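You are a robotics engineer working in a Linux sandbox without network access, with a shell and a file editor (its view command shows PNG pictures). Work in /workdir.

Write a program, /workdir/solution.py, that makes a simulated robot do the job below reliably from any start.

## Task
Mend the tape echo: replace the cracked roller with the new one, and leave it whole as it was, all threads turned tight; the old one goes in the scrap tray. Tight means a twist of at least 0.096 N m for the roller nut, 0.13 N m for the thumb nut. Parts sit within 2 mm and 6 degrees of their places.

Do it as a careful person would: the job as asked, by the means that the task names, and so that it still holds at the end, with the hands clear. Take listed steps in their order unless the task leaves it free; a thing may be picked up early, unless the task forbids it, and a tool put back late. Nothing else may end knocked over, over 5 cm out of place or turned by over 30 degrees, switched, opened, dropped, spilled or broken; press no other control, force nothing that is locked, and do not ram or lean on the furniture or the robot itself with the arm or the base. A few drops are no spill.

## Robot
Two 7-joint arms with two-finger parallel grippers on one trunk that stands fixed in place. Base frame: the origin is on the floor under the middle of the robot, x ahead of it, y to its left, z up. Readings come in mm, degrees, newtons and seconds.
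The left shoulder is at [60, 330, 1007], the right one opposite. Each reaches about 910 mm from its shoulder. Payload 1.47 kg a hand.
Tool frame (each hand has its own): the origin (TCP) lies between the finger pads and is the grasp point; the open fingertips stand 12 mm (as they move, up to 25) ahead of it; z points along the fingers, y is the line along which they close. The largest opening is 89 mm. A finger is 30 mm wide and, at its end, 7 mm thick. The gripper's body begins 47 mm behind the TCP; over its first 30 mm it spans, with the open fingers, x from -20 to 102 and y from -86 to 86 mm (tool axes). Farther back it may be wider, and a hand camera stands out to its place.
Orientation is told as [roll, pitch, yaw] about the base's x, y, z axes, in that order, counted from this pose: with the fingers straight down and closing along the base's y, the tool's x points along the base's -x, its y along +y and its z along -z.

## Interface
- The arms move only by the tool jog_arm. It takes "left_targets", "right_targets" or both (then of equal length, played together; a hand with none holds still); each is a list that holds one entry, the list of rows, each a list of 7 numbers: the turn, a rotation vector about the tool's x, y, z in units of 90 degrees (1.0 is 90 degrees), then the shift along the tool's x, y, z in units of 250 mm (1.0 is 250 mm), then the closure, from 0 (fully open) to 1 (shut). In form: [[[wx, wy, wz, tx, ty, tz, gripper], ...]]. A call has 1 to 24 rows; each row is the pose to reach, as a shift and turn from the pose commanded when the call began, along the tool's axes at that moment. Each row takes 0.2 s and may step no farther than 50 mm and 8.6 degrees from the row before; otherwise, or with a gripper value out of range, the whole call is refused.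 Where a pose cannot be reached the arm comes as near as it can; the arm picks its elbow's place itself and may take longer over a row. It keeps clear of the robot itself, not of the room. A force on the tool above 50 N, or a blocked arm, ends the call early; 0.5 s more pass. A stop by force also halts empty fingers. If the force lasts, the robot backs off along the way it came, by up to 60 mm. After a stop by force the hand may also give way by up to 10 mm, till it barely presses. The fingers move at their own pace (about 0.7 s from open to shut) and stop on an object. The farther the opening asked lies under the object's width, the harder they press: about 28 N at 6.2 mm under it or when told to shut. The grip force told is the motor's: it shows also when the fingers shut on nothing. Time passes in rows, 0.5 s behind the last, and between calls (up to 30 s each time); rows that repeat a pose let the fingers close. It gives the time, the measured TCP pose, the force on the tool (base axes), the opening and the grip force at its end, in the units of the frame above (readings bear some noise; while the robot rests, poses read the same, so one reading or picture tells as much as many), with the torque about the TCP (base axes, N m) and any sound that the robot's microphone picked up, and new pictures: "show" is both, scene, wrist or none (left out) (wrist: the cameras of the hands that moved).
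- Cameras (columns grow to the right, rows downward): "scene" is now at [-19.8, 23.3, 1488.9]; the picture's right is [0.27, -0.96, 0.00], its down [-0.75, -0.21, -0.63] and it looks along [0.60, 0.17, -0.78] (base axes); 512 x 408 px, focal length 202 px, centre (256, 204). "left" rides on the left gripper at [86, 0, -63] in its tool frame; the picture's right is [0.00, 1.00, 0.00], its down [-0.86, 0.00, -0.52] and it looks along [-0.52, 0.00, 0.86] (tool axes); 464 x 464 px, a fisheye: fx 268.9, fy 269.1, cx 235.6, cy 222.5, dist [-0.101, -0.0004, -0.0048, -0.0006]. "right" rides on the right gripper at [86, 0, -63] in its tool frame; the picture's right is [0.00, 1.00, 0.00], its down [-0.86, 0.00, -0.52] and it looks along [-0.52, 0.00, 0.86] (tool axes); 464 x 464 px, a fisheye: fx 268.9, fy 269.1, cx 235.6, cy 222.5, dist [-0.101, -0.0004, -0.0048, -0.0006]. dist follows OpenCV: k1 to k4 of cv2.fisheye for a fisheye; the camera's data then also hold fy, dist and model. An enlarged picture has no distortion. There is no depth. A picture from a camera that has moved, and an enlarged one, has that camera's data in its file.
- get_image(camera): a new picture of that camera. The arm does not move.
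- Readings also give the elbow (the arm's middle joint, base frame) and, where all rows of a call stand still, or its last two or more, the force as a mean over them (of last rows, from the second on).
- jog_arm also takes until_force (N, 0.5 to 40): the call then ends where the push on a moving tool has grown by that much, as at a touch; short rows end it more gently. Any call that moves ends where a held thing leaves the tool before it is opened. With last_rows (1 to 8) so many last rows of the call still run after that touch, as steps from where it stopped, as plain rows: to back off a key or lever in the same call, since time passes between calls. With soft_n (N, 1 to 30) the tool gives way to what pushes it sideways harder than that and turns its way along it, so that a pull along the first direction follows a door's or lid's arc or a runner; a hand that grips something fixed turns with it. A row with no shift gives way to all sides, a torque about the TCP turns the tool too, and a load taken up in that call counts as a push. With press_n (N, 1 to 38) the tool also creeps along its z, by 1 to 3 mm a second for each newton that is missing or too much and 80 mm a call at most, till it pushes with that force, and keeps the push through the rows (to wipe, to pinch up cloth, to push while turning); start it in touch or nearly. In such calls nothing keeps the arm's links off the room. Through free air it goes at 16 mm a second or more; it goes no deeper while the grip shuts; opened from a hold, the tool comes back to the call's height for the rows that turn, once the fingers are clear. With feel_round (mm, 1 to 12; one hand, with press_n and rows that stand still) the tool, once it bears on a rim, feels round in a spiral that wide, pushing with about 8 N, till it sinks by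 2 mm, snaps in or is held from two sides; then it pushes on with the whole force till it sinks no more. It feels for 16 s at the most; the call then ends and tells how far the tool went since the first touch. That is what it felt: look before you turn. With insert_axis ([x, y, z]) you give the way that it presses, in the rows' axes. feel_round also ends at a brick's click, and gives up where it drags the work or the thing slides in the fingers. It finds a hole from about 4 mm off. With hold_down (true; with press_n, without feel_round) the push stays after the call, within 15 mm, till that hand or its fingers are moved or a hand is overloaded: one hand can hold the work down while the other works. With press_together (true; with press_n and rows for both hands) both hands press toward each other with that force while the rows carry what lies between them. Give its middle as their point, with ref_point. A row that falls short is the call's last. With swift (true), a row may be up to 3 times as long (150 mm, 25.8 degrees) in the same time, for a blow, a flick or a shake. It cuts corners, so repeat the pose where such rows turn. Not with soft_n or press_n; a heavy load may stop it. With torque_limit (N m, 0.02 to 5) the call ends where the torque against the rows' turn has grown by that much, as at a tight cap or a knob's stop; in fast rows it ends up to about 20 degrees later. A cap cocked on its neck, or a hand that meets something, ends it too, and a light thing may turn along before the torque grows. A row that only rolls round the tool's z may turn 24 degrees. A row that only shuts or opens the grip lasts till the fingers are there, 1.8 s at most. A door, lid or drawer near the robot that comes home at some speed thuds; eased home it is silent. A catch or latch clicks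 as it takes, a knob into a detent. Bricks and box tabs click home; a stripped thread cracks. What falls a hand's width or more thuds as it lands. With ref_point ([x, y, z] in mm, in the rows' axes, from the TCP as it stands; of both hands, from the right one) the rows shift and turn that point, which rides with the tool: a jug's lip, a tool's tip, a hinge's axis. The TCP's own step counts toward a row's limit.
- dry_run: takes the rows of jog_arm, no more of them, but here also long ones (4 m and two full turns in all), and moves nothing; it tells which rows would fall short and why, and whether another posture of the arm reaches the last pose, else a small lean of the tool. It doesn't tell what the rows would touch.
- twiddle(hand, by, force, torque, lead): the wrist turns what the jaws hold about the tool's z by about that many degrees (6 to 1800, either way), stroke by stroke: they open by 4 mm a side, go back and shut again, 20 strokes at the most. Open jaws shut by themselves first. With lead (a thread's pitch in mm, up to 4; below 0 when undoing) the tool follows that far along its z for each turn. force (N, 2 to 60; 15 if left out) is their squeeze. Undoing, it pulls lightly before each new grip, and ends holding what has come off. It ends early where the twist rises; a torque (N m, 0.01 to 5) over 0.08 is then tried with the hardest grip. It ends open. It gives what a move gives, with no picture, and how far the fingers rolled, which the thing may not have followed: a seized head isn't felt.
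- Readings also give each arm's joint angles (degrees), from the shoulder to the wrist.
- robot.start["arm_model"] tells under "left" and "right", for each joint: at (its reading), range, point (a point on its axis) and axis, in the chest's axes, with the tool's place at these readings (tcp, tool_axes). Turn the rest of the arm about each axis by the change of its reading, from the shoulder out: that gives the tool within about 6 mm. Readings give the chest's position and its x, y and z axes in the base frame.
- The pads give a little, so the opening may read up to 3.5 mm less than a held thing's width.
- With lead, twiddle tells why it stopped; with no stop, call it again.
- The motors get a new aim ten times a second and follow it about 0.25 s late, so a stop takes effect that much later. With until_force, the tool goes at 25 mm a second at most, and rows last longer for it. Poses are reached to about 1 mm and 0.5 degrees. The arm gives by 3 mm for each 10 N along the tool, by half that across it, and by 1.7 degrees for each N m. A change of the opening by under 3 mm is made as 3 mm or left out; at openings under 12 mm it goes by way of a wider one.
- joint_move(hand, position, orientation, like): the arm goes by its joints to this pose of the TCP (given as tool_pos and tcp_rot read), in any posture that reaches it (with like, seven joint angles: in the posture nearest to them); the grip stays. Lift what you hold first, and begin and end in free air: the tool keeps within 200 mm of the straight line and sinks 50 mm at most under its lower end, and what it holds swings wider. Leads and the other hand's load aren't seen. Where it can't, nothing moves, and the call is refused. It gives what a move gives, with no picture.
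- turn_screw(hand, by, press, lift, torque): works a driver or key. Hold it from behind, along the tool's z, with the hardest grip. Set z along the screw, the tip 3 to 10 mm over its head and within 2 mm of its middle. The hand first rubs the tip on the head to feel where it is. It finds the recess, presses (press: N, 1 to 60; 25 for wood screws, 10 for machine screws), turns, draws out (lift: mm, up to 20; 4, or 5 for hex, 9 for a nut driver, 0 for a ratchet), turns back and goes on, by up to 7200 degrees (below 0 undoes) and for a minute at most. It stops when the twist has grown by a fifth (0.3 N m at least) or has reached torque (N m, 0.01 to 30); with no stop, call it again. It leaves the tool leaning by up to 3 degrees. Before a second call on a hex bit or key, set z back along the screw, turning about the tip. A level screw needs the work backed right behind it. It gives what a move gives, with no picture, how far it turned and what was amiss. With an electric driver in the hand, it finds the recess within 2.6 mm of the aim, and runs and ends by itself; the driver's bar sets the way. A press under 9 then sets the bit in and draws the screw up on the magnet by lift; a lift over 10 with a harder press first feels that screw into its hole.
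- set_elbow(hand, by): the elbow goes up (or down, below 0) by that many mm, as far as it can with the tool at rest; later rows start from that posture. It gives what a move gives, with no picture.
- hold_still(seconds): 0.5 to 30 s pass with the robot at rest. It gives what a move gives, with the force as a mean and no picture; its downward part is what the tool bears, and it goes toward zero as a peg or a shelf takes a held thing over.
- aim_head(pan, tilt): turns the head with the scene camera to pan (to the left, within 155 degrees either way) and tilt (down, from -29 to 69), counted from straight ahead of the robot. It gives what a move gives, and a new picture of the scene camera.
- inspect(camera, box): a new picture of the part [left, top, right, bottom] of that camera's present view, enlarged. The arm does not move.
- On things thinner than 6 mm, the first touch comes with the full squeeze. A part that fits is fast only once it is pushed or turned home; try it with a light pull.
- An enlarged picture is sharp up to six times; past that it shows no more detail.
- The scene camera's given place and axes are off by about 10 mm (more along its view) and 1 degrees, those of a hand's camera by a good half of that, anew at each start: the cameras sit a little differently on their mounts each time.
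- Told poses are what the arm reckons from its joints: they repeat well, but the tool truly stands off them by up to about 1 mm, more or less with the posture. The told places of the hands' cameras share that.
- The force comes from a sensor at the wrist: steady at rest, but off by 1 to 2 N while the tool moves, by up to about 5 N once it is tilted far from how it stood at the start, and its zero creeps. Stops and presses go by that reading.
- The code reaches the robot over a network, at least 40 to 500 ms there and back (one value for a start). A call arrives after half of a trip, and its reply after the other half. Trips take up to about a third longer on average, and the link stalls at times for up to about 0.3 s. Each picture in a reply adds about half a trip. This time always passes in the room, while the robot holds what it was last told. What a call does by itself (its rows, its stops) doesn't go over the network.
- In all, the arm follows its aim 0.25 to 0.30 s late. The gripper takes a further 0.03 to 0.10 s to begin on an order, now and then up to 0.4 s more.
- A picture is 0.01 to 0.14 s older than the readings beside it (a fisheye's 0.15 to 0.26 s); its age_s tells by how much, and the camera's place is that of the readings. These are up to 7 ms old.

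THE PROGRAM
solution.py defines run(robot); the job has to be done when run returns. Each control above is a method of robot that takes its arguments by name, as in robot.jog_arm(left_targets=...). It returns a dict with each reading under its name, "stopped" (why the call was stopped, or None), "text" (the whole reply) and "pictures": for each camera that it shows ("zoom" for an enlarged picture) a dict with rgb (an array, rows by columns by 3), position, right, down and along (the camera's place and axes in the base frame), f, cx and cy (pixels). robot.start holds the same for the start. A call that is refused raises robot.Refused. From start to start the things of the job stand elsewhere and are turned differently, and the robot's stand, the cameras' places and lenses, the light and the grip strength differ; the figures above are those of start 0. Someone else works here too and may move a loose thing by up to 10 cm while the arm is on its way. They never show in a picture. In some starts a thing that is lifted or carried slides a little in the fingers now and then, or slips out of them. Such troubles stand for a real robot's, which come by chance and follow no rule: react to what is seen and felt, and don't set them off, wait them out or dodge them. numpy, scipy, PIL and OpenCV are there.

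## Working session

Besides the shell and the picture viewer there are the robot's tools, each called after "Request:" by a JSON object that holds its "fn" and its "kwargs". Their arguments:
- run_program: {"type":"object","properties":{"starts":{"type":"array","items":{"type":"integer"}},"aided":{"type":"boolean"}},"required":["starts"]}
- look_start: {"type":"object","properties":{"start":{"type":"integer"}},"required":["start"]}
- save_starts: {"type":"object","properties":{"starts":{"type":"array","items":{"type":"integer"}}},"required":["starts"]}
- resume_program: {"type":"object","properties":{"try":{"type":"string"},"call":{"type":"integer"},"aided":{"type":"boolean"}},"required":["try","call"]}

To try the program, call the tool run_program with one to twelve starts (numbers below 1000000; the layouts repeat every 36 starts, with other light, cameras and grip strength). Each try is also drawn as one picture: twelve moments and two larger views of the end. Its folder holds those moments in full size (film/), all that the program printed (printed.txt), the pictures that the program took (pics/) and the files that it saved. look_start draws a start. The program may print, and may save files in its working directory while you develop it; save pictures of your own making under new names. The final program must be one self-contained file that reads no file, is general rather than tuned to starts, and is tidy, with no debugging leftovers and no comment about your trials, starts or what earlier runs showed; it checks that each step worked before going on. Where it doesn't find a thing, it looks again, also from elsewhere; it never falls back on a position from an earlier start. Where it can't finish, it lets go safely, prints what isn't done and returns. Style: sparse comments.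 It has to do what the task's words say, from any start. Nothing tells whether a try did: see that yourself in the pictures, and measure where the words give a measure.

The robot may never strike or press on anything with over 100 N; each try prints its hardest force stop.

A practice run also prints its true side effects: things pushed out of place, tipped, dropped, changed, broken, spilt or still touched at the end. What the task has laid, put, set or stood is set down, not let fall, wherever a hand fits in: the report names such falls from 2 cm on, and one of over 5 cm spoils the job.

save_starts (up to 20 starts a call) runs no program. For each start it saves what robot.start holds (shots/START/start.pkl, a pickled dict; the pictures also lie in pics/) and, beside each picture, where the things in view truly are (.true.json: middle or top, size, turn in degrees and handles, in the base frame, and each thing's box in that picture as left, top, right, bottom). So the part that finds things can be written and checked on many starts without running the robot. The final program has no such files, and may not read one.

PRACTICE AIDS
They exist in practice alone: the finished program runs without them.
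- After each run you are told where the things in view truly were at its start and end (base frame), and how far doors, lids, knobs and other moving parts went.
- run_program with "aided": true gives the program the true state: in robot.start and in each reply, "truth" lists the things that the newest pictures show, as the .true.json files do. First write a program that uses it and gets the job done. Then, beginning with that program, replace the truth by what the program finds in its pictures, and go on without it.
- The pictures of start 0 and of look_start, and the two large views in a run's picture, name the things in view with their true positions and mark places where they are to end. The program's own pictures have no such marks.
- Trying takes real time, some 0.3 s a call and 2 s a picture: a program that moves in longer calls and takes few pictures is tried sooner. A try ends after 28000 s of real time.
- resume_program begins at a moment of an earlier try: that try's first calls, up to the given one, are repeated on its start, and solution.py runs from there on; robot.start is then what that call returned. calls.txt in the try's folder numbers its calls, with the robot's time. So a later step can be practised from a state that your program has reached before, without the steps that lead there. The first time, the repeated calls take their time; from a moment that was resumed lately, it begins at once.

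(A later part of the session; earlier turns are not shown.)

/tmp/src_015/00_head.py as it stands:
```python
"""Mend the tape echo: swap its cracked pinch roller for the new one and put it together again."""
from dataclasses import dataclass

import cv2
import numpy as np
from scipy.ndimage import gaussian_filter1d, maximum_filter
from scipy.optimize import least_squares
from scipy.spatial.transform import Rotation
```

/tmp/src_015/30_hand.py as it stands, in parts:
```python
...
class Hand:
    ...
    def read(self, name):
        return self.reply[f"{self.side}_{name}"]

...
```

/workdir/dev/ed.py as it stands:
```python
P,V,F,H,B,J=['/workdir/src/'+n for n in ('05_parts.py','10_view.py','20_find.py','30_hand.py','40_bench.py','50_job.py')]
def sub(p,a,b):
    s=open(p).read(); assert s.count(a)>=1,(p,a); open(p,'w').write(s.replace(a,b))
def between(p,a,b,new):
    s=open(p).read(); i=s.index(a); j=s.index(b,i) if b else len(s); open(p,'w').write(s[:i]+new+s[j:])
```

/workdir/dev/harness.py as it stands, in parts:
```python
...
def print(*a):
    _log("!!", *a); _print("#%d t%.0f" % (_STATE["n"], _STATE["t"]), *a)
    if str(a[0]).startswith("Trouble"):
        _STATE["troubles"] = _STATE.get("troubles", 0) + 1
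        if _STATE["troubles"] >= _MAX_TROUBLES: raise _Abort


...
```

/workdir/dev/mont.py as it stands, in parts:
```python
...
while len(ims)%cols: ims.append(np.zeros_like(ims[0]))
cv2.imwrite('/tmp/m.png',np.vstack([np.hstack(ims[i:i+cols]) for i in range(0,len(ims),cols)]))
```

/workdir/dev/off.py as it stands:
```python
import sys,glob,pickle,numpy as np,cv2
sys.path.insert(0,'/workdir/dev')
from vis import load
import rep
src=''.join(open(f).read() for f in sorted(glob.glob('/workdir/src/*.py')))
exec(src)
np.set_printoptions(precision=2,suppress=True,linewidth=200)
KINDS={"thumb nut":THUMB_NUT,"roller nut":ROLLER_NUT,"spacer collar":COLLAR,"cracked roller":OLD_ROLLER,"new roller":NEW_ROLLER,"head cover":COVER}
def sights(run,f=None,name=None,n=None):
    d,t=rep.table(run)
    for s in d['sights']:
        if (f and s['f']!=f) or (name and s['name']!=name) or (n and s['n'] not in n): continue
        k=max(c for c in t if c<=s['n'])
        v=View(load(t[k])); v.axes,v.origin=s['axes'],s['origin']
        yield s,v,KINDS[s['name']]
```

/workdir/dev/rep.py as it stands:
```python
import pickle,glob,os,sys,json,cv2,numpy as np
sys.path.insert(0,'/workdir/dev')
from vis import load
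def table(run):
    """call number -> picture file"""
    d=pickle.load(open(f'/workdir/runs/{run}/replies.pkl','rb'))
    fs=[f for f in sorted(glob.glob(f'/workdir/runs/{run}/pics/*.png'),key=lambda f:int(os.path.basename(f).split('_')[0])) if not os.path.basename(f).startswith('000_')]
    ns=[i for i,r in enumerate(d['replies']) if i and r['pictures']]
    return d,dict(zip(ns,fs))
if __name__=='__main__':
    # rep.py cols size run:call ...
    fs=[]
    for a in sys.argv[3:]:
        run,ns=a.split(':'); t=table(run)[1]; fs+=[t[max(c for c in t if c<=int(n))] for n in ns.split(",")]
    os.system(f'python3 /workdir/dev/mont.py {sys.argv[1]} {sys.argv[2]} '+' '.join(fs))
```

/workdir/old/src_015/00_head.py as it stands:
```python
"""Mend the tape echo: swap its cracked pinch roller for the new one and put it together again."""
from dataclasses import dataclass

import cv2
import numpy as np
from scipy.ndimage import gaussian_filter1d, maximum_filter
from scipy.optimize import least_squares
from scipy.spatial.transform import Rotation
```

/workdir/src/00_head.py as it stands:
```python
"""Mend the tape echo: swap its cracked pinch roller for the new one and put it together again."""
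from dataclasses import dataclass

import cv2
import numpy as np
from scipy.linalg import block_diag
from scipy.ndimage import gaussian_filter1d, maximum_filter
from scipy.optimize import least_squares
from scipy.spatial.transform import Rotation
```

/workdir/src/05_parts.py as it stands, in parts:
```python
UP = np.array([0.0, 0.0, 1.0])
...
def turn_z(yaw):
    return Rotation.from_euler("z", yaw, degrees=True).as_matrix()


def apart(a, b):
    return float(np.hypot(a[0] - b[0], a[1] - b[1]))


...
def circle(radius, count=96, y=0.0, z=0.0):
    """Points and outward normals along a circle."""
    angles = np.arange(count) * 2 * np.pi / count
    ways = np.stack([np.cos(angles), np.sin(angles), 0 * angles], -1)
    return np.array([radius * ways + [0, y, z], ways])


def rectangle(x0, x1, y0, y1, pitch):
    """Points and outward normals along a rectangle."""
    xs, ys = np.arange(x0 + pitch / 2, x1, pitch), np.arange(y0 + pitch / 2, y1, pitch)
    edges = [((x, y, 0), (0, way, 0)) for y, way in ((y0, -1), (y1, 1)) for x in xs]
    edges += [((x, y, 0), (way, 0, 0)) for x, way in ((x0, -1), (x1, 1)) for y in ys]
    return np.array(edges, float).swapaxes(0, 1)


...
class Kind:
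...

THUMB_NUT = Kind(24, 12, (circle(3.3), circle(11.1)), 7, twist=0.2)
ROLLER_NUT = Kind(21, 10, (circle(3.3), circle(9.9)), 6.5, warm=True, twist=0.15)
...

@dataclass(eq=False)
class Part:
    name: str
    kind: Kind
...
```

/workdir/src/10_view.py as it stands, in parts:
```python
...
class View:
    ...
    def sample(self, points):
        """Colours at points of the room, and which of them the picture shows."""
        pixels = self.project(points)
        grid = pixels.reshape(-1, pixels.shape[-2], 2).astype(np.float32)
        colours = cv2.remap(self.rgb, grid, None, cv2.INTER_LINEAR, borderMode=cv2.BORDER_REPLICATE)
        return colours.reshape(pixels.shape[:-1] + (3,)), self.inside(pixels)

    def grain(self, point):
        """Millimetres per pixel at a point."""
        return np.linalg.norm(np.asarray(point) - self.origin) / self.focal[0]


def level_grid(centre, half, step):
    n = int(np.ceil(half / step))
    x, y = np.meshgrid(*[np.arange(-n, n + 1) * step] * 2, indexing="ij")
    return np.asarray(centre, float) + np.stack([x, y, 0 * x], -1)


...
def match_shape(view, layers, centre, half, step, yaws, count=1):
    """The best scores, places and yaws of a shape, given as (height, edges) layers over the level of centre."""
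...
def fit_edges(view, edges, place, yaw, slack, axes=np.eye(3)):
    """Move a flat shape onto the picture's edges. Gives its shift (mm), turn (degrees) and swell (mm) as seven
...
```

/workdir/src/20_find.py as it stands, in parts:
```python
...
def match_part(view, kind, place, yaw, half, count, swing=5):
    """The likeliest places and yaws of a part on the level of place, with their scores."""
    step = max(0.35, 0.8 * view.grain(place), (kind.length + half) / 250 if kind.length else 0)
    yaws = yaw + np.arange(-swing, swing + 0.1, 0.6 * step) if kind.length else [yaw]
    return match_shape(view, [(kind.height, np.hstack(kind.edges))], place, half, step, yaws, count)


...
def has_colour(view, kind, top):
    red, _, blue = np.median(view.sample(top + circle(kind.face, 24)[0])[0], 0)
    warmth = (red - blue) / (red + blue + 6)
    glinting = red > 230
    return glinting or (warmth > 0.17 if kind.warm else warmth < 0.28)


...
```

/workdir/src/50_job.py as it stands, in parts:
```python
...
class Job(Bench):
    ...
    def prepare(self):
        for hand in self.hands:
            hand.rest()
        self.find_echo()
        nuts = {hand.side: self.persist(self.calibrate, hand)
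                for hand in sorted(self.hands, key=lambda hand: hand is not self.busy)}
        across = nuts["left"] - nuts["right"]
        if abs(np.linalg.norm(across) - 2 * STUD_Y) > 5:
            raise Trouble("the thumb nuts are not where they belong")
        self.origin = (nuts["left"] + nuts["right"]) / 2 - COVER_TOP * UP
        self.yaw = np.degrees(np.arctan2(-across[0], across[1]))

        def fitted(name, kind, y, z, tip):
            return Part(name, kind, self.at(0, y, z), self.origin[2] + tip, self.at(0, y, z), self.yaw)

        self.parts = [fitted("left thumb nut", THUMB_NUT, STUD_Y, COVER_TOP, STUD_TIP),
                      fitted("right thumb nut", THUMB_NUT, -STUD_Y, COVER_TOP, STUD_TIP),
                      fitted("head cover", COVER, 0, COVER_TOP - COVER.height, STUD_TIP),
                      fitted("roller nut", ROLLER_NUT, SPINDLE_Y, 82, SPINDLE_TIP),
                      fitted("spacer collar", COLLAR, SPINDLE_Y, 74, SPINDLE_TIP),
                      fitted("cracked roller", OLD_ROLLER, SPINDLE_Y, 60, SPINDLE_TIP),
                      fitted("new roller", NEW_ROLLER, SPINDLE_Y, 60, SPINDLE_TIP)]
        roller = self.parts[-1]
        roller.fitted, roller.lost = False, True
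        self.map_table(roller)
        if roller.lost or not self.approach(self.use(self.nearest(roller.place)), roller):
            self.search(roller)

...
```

```bash
cd /workdir; cat > /tmp/b.py <<'EOF'
exec(open('/workdir/dev/off.py').read())
runs=[r.split('/')[-1] for r in sorted(glob.glob('/workdir/runs/01[45]*'))]
res={}
for run in runs:
  for s,v,k in sights(run,'sight'):
    if s['found'] is None or k.length or 'note_grip' in s['stack'] or 'calibrate' in s['stack']: continue
    place=s['found'][0]
    where='seat' if place[2]>799 and abs(place[0]-s['place'][0])<30 and 'lift_off' in s['stack'] or 'put_on/hover' in s['stack'] else 'loose'
    for name,k2 in KINDS.items():
        if k2.length or (where=='seat' and k2 is not k): continue
        sc,f,_=match_part(v,k2,place,0,8,1)[0]
        top=f+k2.height*UP
        ch,sh=fit_edges(v,k2.edges[0],top,0,(3,3,.01,.01,.01,.01,.5))
        ok=sh>0.3 and abs(ch[6])<0.6 and has_colour(v,k2,top)
        if not ok: continue
        e=k2.edges[-1] if len(k2.edges)>1 else circle(9,z=-.55)
        c2,s2=fit_edges(v,e,top+ch[:3],0,(.01,.01,.01,.01,.01,.01,.5))
        sc2=[match_shape(v,[(0,ee)],top+ch[:3],0,max(.35,.8*v.grain(top)),[0])[0][0] for ee in (k2.edges[0],e)]
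        res.setdefault((s['name'],where,name),[]).append((sc,sh,ch[6],s2,c2[6],min(sc2)))
for key,a in sorted(res.items(),key=lambda x:x[0][0]!=x[0][2]):
    a=np.array(a); print('%-45s'%' '.join(key),len(a),' | '.join('%.2f %.2f'%(a[:,i].min(),a[:,i].max()) for i in range(6)))
EOF
python3 /tmp/b.py
```

```text
new roller loose new roller                   52 0.77 0.96 | 0.93 0.97 | -0.12 0.09 | 0.18 0.52 | -0.15 0.55 | 0.37 0.82
thumb nut seat thumb nut                      70 0.79 0.91 | 0.87 0.99 | 0.00 0.10 | 0.13 0.75 | 0.32 0.62 | 0.53 0.81
thumb nut loose thumb nut                     62 0.87 1.00 | 0.92 0.99 | -0.04 0.07 | 0.41 0.96 | 0.29 0.47 | 0.73 0.98
roller nut seat roller nut                    35 0.83 0.93 | 0.79 0.94 | 0.01 0.07 | 0.25 0.61 | 0.04 0.22 | 0.53 0.77
roller nut loose roller nut                   42 0.80 0.99 | 0.95 0.99 | -0.02 0.06 | 0.37 0.91 | -0.03 0.15 | 0.61 0.95
spacer collar seat spacer collar              26 0.44 0.60 | 0.40 0.48 | -0.04 0.08 | 0.57 0.84 | -0.09 0.06 | 0.36 0.47
spacer collar loose spacer collar             40 0.78 0.99 | 0.53 0.69 | -0.03 0.05 | 0.67 0.91 | -0.09 0.03 | 0.74 0.91
cracked roller seat cracked roller            26 0.34 0.57 | 0.50 0.74 | -0.07 0.08 | 0.12 0.46 | -0.05 0.43 | 0.15 0.23
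cracked roller loose cracked roller           42 0.37 0.81 | 0.66 0.97 | -0.06 0.14 | 0.32 0.74 | -0.14 0.09 | -0.00 0.37
new roller loose thumb nut                    16 0.44 0.55 | 0.35 0.61 | 0.09 0.37 | 0.19 0.31 | -0.22 0.23 | 0.02 0.07
new roller loose roller nut                   52 0.41 0.56 | 0.34 0.62 | 0.15 0.41 | 0.13 0.31 | -0.94 0.32 | -0.03 0.06
new roller loose spacer collar                14 0.57 0.75 | 0.34 0.45 | 0.09 0.25 | 0.09 0.32 | -1.71 -0.02 | 0.07 0.15
thumb nut loose spacer collar                 59 0.37 0.50 | 0.32 0.43 | 0.04 0.22 | 0.16 0.32 | -0.32 0.33 | -0.05 0.14
spacer collar loose thumb nut                 40 0.58 0.71 | 0.90 0.99 | -0.16 -0.02 | 0.17 0.31 | -0.45 0.22 | 0.12 0.33
cracked roller loose roller nut               42 0.31 0.38 | 0.35 0.96 | -0.55 0.52 | 0.17 0.30 | -0.34 0.09 | -0.25 -0.11
thumb nut loose roller nut                    16 0.52 0.60 | 0.98 0.99 | -0.00 0.11 | 0.16 0.30 | -0.31 0.24 | -0.01 0.12
cracked roller loose spacer collar            3 0.45 0.46 | 0.40 0.49 | 0.08 0.17 | 0.20 0.27 | -0.34 0.23 | -0.09 -0.08
new roller loose cracked roller               1 0.91 0.91 | 0.94 0.94 | 0.05 0.05 | 0.22 0.22 | 0.48 0.48 | 0.57 0.57
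spacer collar loose roller nut                5 0.87 0.89 | 0.97 0.98 | -0.06 -0.02 | 0.39 0.47 | -1.03 -0.95 | 0.39 0.46
cracked roller loose thumb nut                1 0.34 0.34 | 0.32 0.32 | -0.54 -0.54 | 0.11 0.11 | -0.33 -0.33 | 0.05 0.05
cracked roller loose new roller               1 0.80 0.80 | 0.90 0.90 | 0.04 0.04 | 0.60 0.60 | 0.05 0.05 | 0.32 0.32
spacer collar loose cracked roller            1 0.33 0.33 | 0.31 0.31 | 0.02 0.02 | 0.19 0.19 | -0.18 -0.18 | 0.20 0.20
thumb nut loose new roller                    2 0.35 0.38 | 0.30 0.30 | -0.21 0.11 | 0.12 0.19 | -0.31 -0.08 | 0.30 0.32
```

```bash
cd /workdir; cat > /tmp/b.py <<'EOF'
exec(open('/workdir/dev/off.py').read())
ims=[]
for name,rs in [('cracked roller',(7,13)),('new roller',(7,13)),('roller nut',(3.3,9.9)),('thumb nut',(3.3,11.1))]:
    row=[]
    for run in ('015_start0','015_start10'):
      got=set()
      for s,v,k in sights(run,'sight',name):
        if s['found'] is None or 'calib' in s['stack']: continue
        key=(s['stack'].split('/')[-2],s['place'][2]>799)
        if key not in (('hover',True),('approach',False),('park',False),('discard',False)) or key[1] in got: continue
        got.add(key[1])
        top=s['found'][0]+k.height*UP
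        g=level_grid(top,16,0.1)
        c,_=v.sample(g)
        m=np.percentile(c,90)
        im=np.clip(c/m*200,0,255).astype(np.uint8)[::-1,::-1].copy()
        im=cv2.cvtColor(im,cv2.COLOR_RGB2BGR)
        for r in rs:
            for a in np.arange(0,360,15): cv2.circle(im,(int(160+r/0.1*np.cos(np.radians(a))),int(160+r/0.1*np.sin(np.radians(a)))),1,(255,0,0),-1)
        ray=top-v.origin
        cv2.putText(im,f"{s['n']} {ray}",(2,12),0,0.4,(0,255,255),1)
        row.append(im)
    ims.append(np.hstack((row+[row[0]*0]*4)[:4]))
cv2.imwrite('/tmp/m.png',np.vstack(ims))
EOF
python3 /tmp/b.py
```

```text
(no output)
```

View /tmp/m.png

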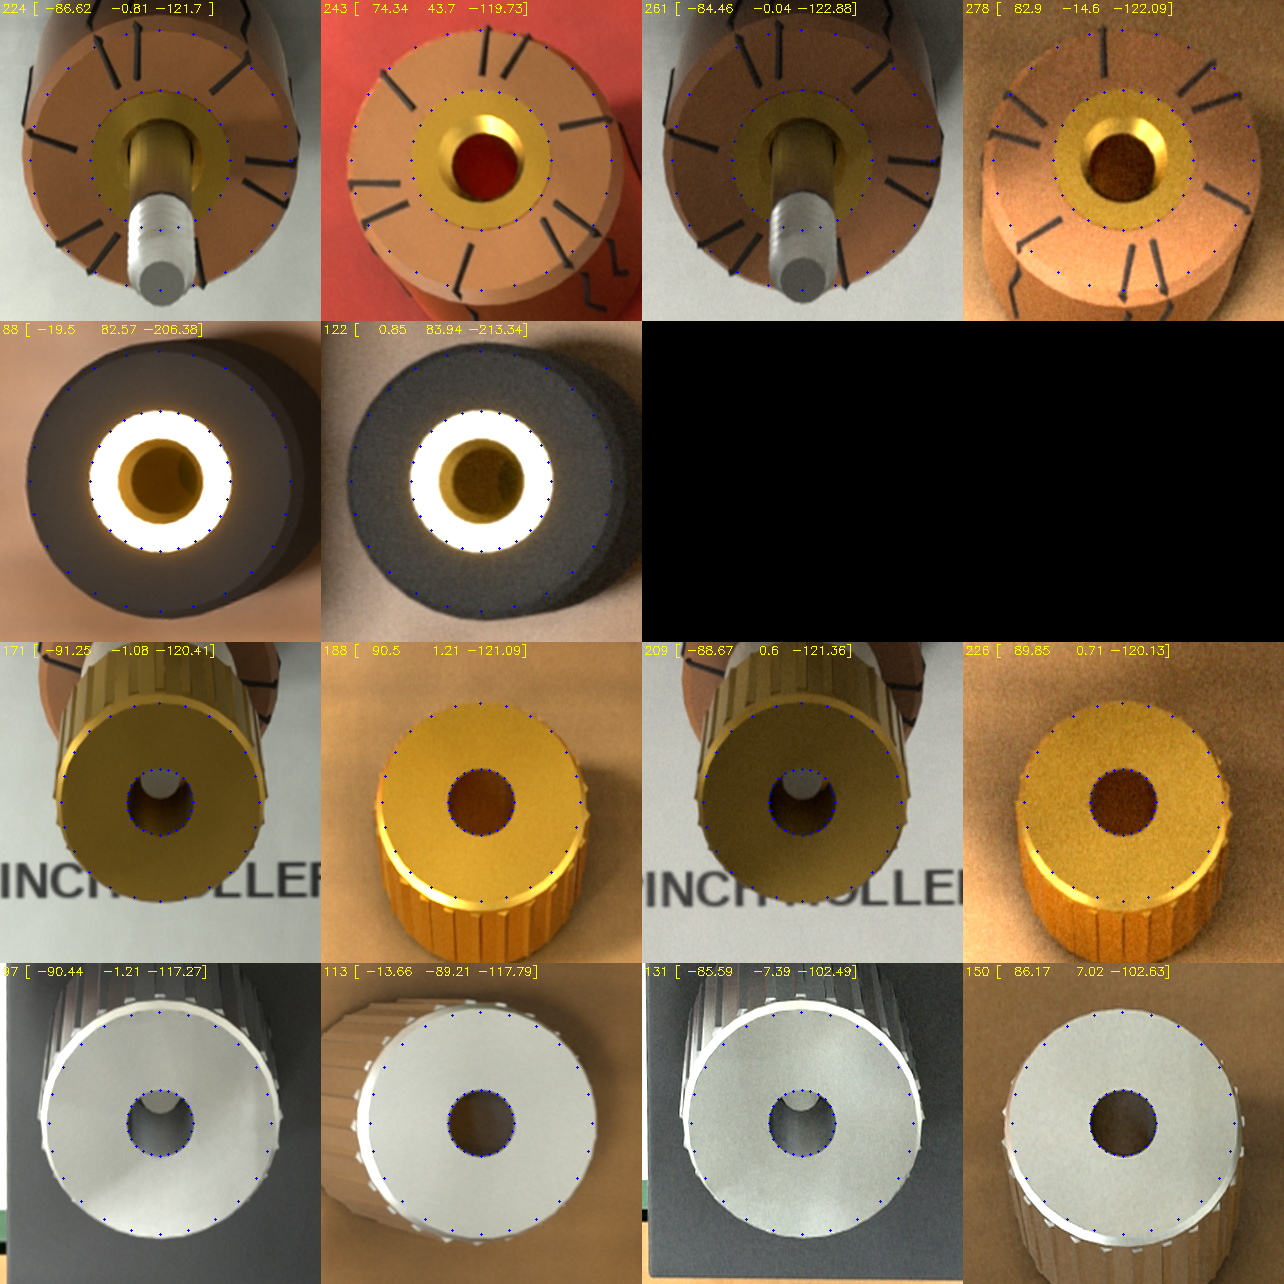

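```bash
cd /workdir; python3 - <<'EOF'
exec(open('/workdir/dev/ed.py').read())
between(P,'THUMB_NUT =','\n\n@dataclass(eq=False)','''BORE = np.hstack([circle(3.3, 48, z=-1), circle(4.3, 48)])
STRIPES = np.hstack([rectangle(x - 0.85, x + 0.85, -50.5, 50.5, 8) for x in (-6, 0, 6)])
THUMB_NUT = Kind(24, 12, (circle(3.3), circle(11.4)), 7, twist=0.2)
ROLLER_NUT = Kind(21, 10, (circle(3.3), circle(10.0)), 6.5, warm=True, twist=0.15)
COLLAR = Kind(17, 8, (np.hstack([BORE, circle(8.45, 48), circle(9, 48, z=-0.55)]),), 6)
NEW_ROLLER = Kind(27, 14, (circle(7.0), BORE, circle(13.8, z=-0.8)), 10, bite=7, aside=5)
OLD_ROLLER = replace(NEW_ROLLER, warm=True)
COVER = Kind(56, 15, (rectangle(-27.7, 27.7, -91.4, 91.4, 2), STRIPES), 18, bite=3, length=184, hollow=12)
''')
sub('/workdir/src/00_head.py','import dataclass','import dataclass, replace')
EOF
cat > /tmp/b.py <<'EOF'
exec(open('/workdir/dev/off.py').read())
runs=[r.split('/')[-1] for r in sorted(glob.glob('/workdir/runs/01[45]*'))]
res={}
for run in runs:
  for s,v,k in sights(run,'sight'):
    if s['found'] is None or 'calibrate' in s['stack']: continue
    place=s['found'][0]
    where='seat' if place[2]>799 and abs(place[0]-s['place'][0])<30 and 'lift_off' in s['stack'] or 'put_on/hover' in s['stack'] else 'loose'
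    if 'note_grip' in s['stack']: where='grip '+where
    for name,k2 in KINDS.items():
        if (k.length or k2.length or where!='loose') and k2 is not k: continue
        sc,f,y=match_part(v,k2,place,s['found'][1],8,1)[0]
        top=f+k2.height*UP
        ch,sh=fit_edges(v,k2.edges[0],top,y,(3,3,.01,.01,.01,2 if k.length else .01,.5))
        ok=sh>0.3 and abs(ch[6])<0.6 and has_colour(v,k2,top)
        if not ok and k2 is not k: continue
        step=max(.35,.8*v.grain(top),0.77 if k.length else 0)
        sc2=[match_shape(v,[(0,ee)],top+ch[:3],0,step,[y+ch[5]])[0][0] for ee in k2.edges]
        res.setdefault((s['name'],where,name),[]).append((sc,sh,ch[6],min(sc2),np.linalg.norm(f+ch[:3]-place)))
for key,a in sorted(res.items(),key=lambda x:(x[0][0]!=x[0][2],x[0])):
    a=np.array(a); print('%-45s'%' '.join(key),len(a),' | '.join('%.2f %.2f'%(a[:,i].min(),a[:,i].max()) for i in range(5)))
EOF
python3 /tmp/b.py
```

```text
cracked roller grip loose cracked roller      6 0.64 0.76 | 0.66 0.90 | -0.05 0.07 | 0.39 0.42 | 0.00 0.00
cracked roller grip seat cracked roller       13 0.40 0.48 | 0.55 0.80 | -0.04 0.07 | 0.13 0.24 | 0.00 0.00
cracked roller loose cracked roller           42 0.66 0.91 | 0.64 0.97 | -0.05 0.14 | 0.26 0.45 | 0.00 0.16
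cracked roller seat cracked roller            26 0.43 0.60 | 0.50 0.74 | -0.07 0.08 | 0.15 0.22 | 0.00 0.01
head cover grip loose head cover              10 0.73 0.85 | 0.53 0.68 | -0.22 0.41 | 0.67 0.80 | 0.00 1.40
head cover grip seat head cover               13 0.70 0.82 | 0.57 0.72 | -0.41 0.22 | 0.66 0.76 | 0.00 1.26
head cover loose head cover                   40 0.24 0.93 | 0.32 0.84 | -0.13 0.72 | 0.21 0.93 | 0.00 6.64
head cover seat head cover                    26 0.80 0.91 | 0.62 0.82 | -0.23 0.26 | 0.77 0.90 | 0.00 1.39
new roller grip loose new roller              17 0.65 0.89 | 0.86 0.97 | -0.18 0.07 | 0.30 0.63 | 0.00 0.00
new roller loose new roller                   52 0.73 0.97 | 0.93 0.97 | -0.12 0.09 | 0.45 0.68 | 0.00 0.00
roller nut grip loose roller nut              9 0.78 0.86 | 0.97 0.99 | -0.02 0.06 | 0.51 0.59 | 0.00 0.00
roller nut loose roller nut                   42 0.80 0.99 | 0.95 0.99 | -0.02 0.06 | 0.61 0.95 | 0.00 0.00
roller nut seat roller nut                    35 0.83 0.93 | 0.80 0.93 | 0.01 0.07 | 0.53 0.77 | 0.00 0.00
spacer collar grip loose spacer collar        11 0.37 0.60 | 0.45 0.61 | -0.04 0.05 | 0.27 0.48 | 0.02 0.08
spacer collar grip seat spacer collar         13 0.25 0.31 | 0.30 0.39 | -0.05 0.07 | 0.14 0.20 | 0.00 0.08
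spacer collar loose spacer collar             40 0.78 0.99 | 0.54 0.69 | -0.04 0.05 | 0.74 0.90 | 0.08 0.45
spacer collar seat spacer collar              26 0.44 0.59 | 0.40 0.48 | -0.03 0.08 | 0.35 0.46 | 0.32 0.46
thumb nut grip loose thumb nut                18 0.81 0.96 | 0.88 0.99 | -0.03 0.08 | 0.64 0.87 | 0.00 0.00
thumb nut loose thumb nut                     62 0.89 0.99 | 0.92 0.99 | -0.04 0.07 | 0.78 0.99 | 0.00 0.00
thumb nut seat thumb nut                      70 0.83 0.93 | 0.88 0.99 | 0.00 0.10 | 0.66 0.84 | 0.00 0.00
cracked roller loose new roller               1 0.87 0.87 | 0.90 0.90 | 0.04 0.04 | 0.29 0.29 | 0.00 0.00
cracked roller loose roller nut               42 0.31 0.37 | 0.38 0.96 | 0.07 0.52 | -0.25 -0.15 | 0.36 2.28
cracked roller loose spacer collar            4 0.47 0.49 | 0.42 0.49 | 0.12 0.17 | 0.37 0.42 | 1.10 2.48
new roller loose cracked roller               1 0.96 0.96 | 0.95 0.95 | 0.05 0.05 | 0.59 0.59 | 0.00 0.00
new roller loose roller nut                   52 0.41 0.54 | 0.34 0.62 | 0.15 0.41 | -0.02 0.05 | 0.63 2.44
new roller loose spacer collar                14 0.58 0.76 | 0.34 0.45 | 0.09 0.24 | 0.59 0.67 | 2.31 5.13
new roller loose thumb nut                    17 0.47 0.59 | 0.34 0.61 | 0.09 0.37 | 0.02 0.06 | 0.02 0.73
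roller nut loose cracked roller               2 0.26 0.37 | 0.31 0.42 | -0.11 -0.07 | 0.00 0.01 | 1.48 2.14
spacer collar loose roller nut                5 0.88 0.89 | 0.97 0.98 | -0.06 -0.02 | 0.30 0.36 | 0.99 1.10
spacer collar loose thumb nut                 40 0.59 0.71 | 0.90 0.99 | -0.16 -0.02 | 0.09 0.33 | 1.69 3.76
thumb nut loose cracked roller                3 0.28 0.33 | 0.31 0.32 | -0.05 0.04 | -0.02 0.04 | 0.54 0.90
thumb nut loose new roller                    14 0.27 0.36 | 0.30 0.37 | -0.19 0.25 | -0.02 0.07 | 0.13 0.90
thumb nut loose roller nut                    16 0.57 0.62 | 0.98 0.99 | -0.00 0.11 | -0.01 0.12 | 0.85 1.68
thumb nut loose spacer collar                 62 0.36 0.49 | 0.32 0.43 | 0.04 0.23 | 0.36 0.45 | 1.15 4.30
```

```bash
cd /workdir; cat > /tmp/b.py <<'EOF'
exec(open('/workdir/dev/off.py').read())
runs=[r.split('/')[-1] for r in sorted(glob.glob('/workdir/runs/01[45]*'))]
for run in runs:
  for s,v,k in sights(run,'sight','head cover'):
    if s['found'] is None: continue
    place=s['found'][0]
    sc,f,y=match_part(v,k,s['place'],s['yaw'],s['a'][0],1)[0]
    top=f+k.height*UP
    ch,sh=fit_edges(v,k.edges[0],top,y,(3,3,.01,.01,.01,2,.5))
    d=f+ch[:3]-place
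    if np.abs(d).max()>0.3: print(run,s['n'],s['stack'].split('/')[-2],'%.2f'%sc,'match',(f-place)[:2],'fit',d[:2],'swell %.2f share %.2f'%(ch[6],sh),'truth-old',(np.array(s['truth'][0])-place)[:2],'grain %.2f'%v.grain(top))
EOF
python3 /tmp/b.py
```

```text
015_start0 163 park 0.84 match [-0.13 -0.87] fit [-0.54 -0.38] swell 0.27 share 0.74 truth-old [-0.07  0.37] grain 0.61
015_start0 343 approach 0.89 match [-0.12 -0.72] fit [-0.53 -0.36] swell 0.40 share 0.78 truth-old [-0.19  0.44] grain 0.55
015_start13 376 hover 0.22 match [-1.28 -1.09] fit [-0.94  0.34] swell 0.16 share 0.32 truth-old [-36.2  -83.54] grain 0.64
015_start2 455 search 0.58 match [ 6.92 -0.41] fit [ 6.66 -0.15] swell 0.69 share 0.46 truth-old [-3.57 -2.55] grain 0.55
015_start2 460 approach 0.56 match [-7.64 -1.31] fit [-8.01 -1.09] swell 0.64 share 0.42 truth-old [-4.08 -3.86] grain 0.58
015_start2 464 hover 0.40 match [-0.65  0.46] fit [-0.04  0.8 ] swell 0.52 share 0.42 truth-old [-9.05 -2.64] grain 0.61
015_start8 142 approach 0.88 match [ 0.1  -0.94] fit [ 0.   -0.32] swell 0.22 share 0.67 truth-old [ 0.21 -0.26] grain 0.63
015_start8 150 note_grip 0.80 match [ 0.34 -1.07] fit [ 0.   -1.26] swell 0.18 share 0.59 truth-old [-0.3  -0.83] grain 0.61
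```

```bash
cd /workdir; cat > /tmp/b.py <<'EOF'
exec(open('/workdir/dev/off.py').read())
rows=[]
for run,n in [('015_start0',163),('015_start8',142),('015_start8',150),('015_start8',350),('015_start4',376),('015_start4',380)]:
  for s,v,k in sights(run,'sight','head cover',[n]):
    top=s['found'][0]+15*UP
    x,y=np.meshgrid(np.arange(-34,34,0.14),np.arange(-100,100,0.14),indexing='ij')
    g=top+np.stack([x,y,0*x],-1)@turn_z(s['found'][1]).T
    c,_=v.sample(g)
    im=cv2.cvtColor(np.clip(np.sqrt(c/255)*255,0,255).astype(np.uint8),cv2.COLOR_RGB2BGR)
    for p in np.vstack([rectangle(-27.7,27.7,-91.4,91.4,4)[0],STRIPES[0],circle(3.5,16,75)[0],circle(3.5,16,-75)[0]]):
        cv2.circle(im,(int((p[1]+100)/.14),int((p[0]+34)/.14)),1,(0,0,255),-1)
    cv2.putText(im,f"{run} {n} {top-v.origin}",(2,12),0,0.5,(0,255,255),1)
    rows.append(im)
cv2.imwrite('/tmp/m.png',np.vstack(rows[:3])); cv2.imwrite('/tmp/m2.png',np.vstack(rows[3:]))
EOF
python3 /tmp/b.py
```

```text
(no output)
```

View /tmp/m.png

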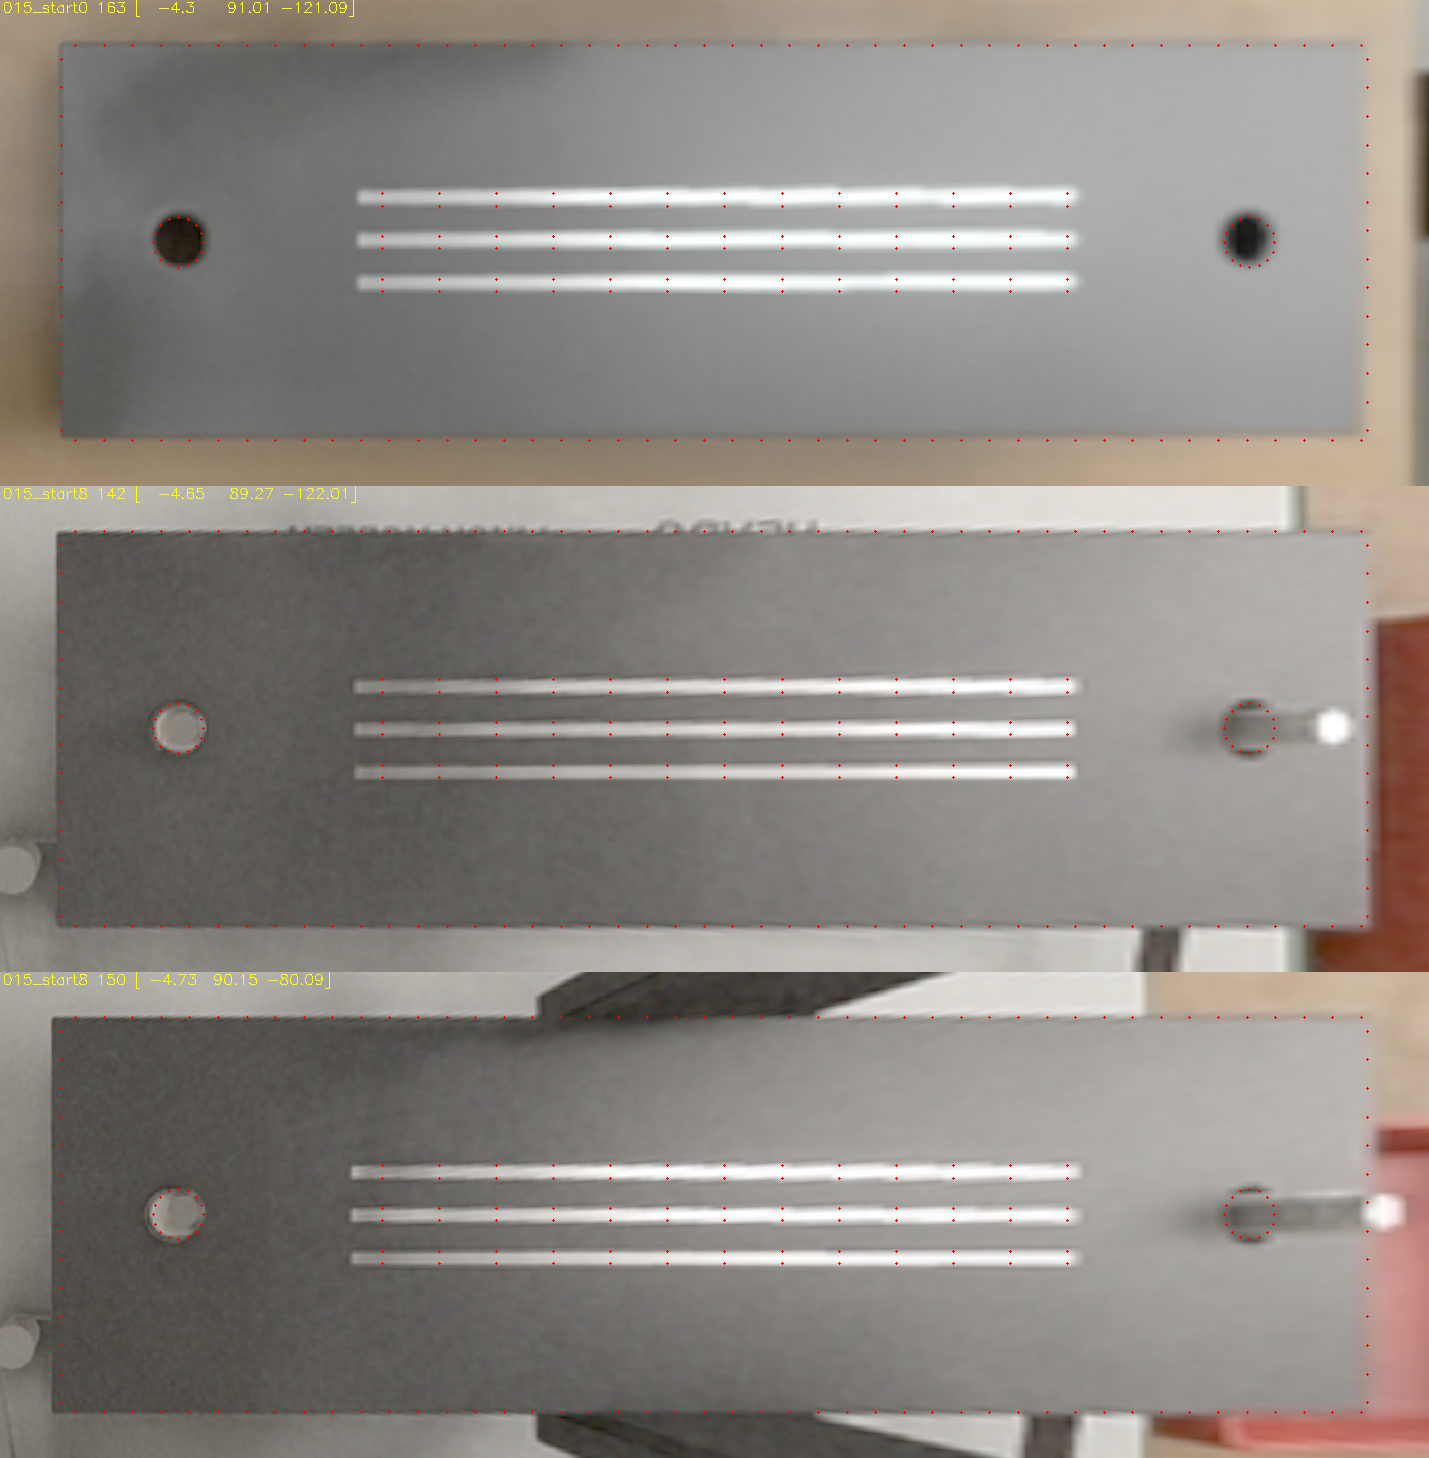

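```bash
cd /workdir; cat > /tmp/b.py <<'EOF'
exec(open('/workdir/dev/off.py').read())
runs=[r.split('/')[-1] for r in sorted(glob.glob('/workdir/runs/01[45]*'))]
data=[]
for run in runs:
  for s,v,k in sights(run,'sight','head cover'):
    if s['found'] is None or (run,s['n']) in [('015_start13',376),('015_start2',455),('015_start2',460),('015_start2',464)]: continue
    sc,f,y=match_part(v,k,s['place'],s['yaw'],s['a'][0],1)[0]
    data.append((run,s,v,f,y))
HOLES=np.hstack([circle(3.75,24,y) for y in (-75,75)])
def stripes(p):
    return np.hstack([rectangle(x-0.9,x+0.9,-50.5,50.5,p) for x in (-6,0,6)])
for name,edges,slack in [('old',rectangle(-27.7,27.7,-91.4,91.4,2),(3,3,.01,.01,.01,2,.5)),
   ('free',rectangle(-28,28,-92,92,2),(3,3,1,.3,.01,2,.5)),
   ('free+holes',np.hstack([rectangle(-28,28,-92,92,2),HOLES]),(3,3,1,.3,.01,2,.5)),
   ('free+holes+str',np.hstack([rectangle(-27.8,27.8,-91.8,91.8,2),HOLES,stripes(3.5)]),(3,3,1,.3,.01,2,.5)),
   ('z+holes+str',np.hstack([rectangle(-27.8,27.8,-91.8,91.8,2),HOLES,stripes(3.5)]),(3,3,1,.01,.01,2,.5)),
   ('fix+holes+str',np.hstack([rectangle(-27.8,27.8,-91.8,91.8,2),HOLES,stripes(3.5)]),(3,3,.01,.01,.01,2,.5))]:
    out=[]; prev=None; D=[]
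    for run,s,v,f,y in data:
        ch,sh=fit_edges(v,edges,f+15*UP,y,slack,turn_z(y))
        p=f+ch[:3]; step=s['stack'].split('/')[-2]
        out.append((ch[2],ch[3],ch[6],sh))
        if prev and prev[0]==run and step in('hover','note_grip') and apart(p,prev[1])<5: D.append(np.r_[(p-prev[1])[:2],y+ch[5]-prev[2],step=='hover'])
        prev=(run,p,y+ch[5])
    a=np.array(out); D=np.array(D)
    print(name,'dz,pitch,swell,share mean',a.mean(0),'std',a.std(0),'minshare %.2f'%a[:,3].min())
    for h in (1,0): print('    ',len(D[D[:,3]==h]),'diff mean',D[D[:,3]==h].mean(0)[:3],'std',D[D[:,3]==h].std(0)[:3],'max',np.abs(D[D[:,3]==h]).max(0)[:3])
EOF
python3 /tmp/b.py
```

```text
old dz,pitch,swell,share mean [0.   0.   0.17 0.71] std [0.   0.01 0.19 0.07] minshare 0.53
     23 diff mean [-0.01  0.05 -0.01] std [0.26 0.28 0.03] max [0.63 0.96 0.11]
     23 diff mean [ 0.08 -0.17  0.07] std [0.47 0.52 0.12] max [1.05 1.66 0.47]
free dz,pitch,swell,share mean [-0.05  0.13 -0.13  0.77] std [0.78 0.24 0.26 0.07] minshare 0.58
     23 diff mean [-0.02 -0.17 -0.02] std [0.24 0.46 0.06] max [0.5  1.6  0.22]
     23 diff mean [ 0.09 -0.    0.09] std [0.45 0.26 0.13] max [1.05 0.57 0.48]
free+holes dz,pitch,swell,share mean [-0.01  0.13 -0.13  0.7 ] std [0.64 0.19 0.21 0.06] minshare 0.56
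     23 diff mean [-0.04 -0.17 -0.01] std [0.22 0.39 0.04] max [0.52 1.48 0.12]
     23 diff mean [0.1  0.03 0.08] std [0.44 0.31 0.12] max [1.05 1.09 0.48]
free+holes+str dz,pitch,swell,share mean [ 0.15 -0.    0.05  0.72] std [0.72 0.3  0.13 0.05] minshare 0.58
     23 diff mean [-0.04 -0.13 -0.  ] std [0.17 0.31 0.02] max [0.38 0.74 0.05]
     23 diff mean [0.1  0.01 0.06] std [0.4  0.25 0.12] max [0.95 0.64 0.45]
z+holes+str dz,pitch,swell,share mean [0.08 0.   0.05 0.7 ] std [0.62 0.01 0.12 0.06] minshare 0.57
     23 diff mean [-0.03  0.01 -0.  ] std [0.18 0.42 0.02] max [0.34 1.45 0.06]
     23 diff mean [0.1  0.03 0.06] std [0.4  0.29 0.12] max [0.94 0.7  0.45]
fix+holes+str dz,pitch,swell,share mean [ 0.   -0.    0.05  0.64] std [0.01 0.01 0.1  0.08] minshare 0.42
     23 diff mean [-0.02 -0.02 -0.  ] std [0.19 0.33 0.04] max [0.38 0.92 0.13]
     23 diff mean [ 0.1  -0.07  0.07] std [0.4  0.37 0.13] max [0.93 1.03 0.43]
```

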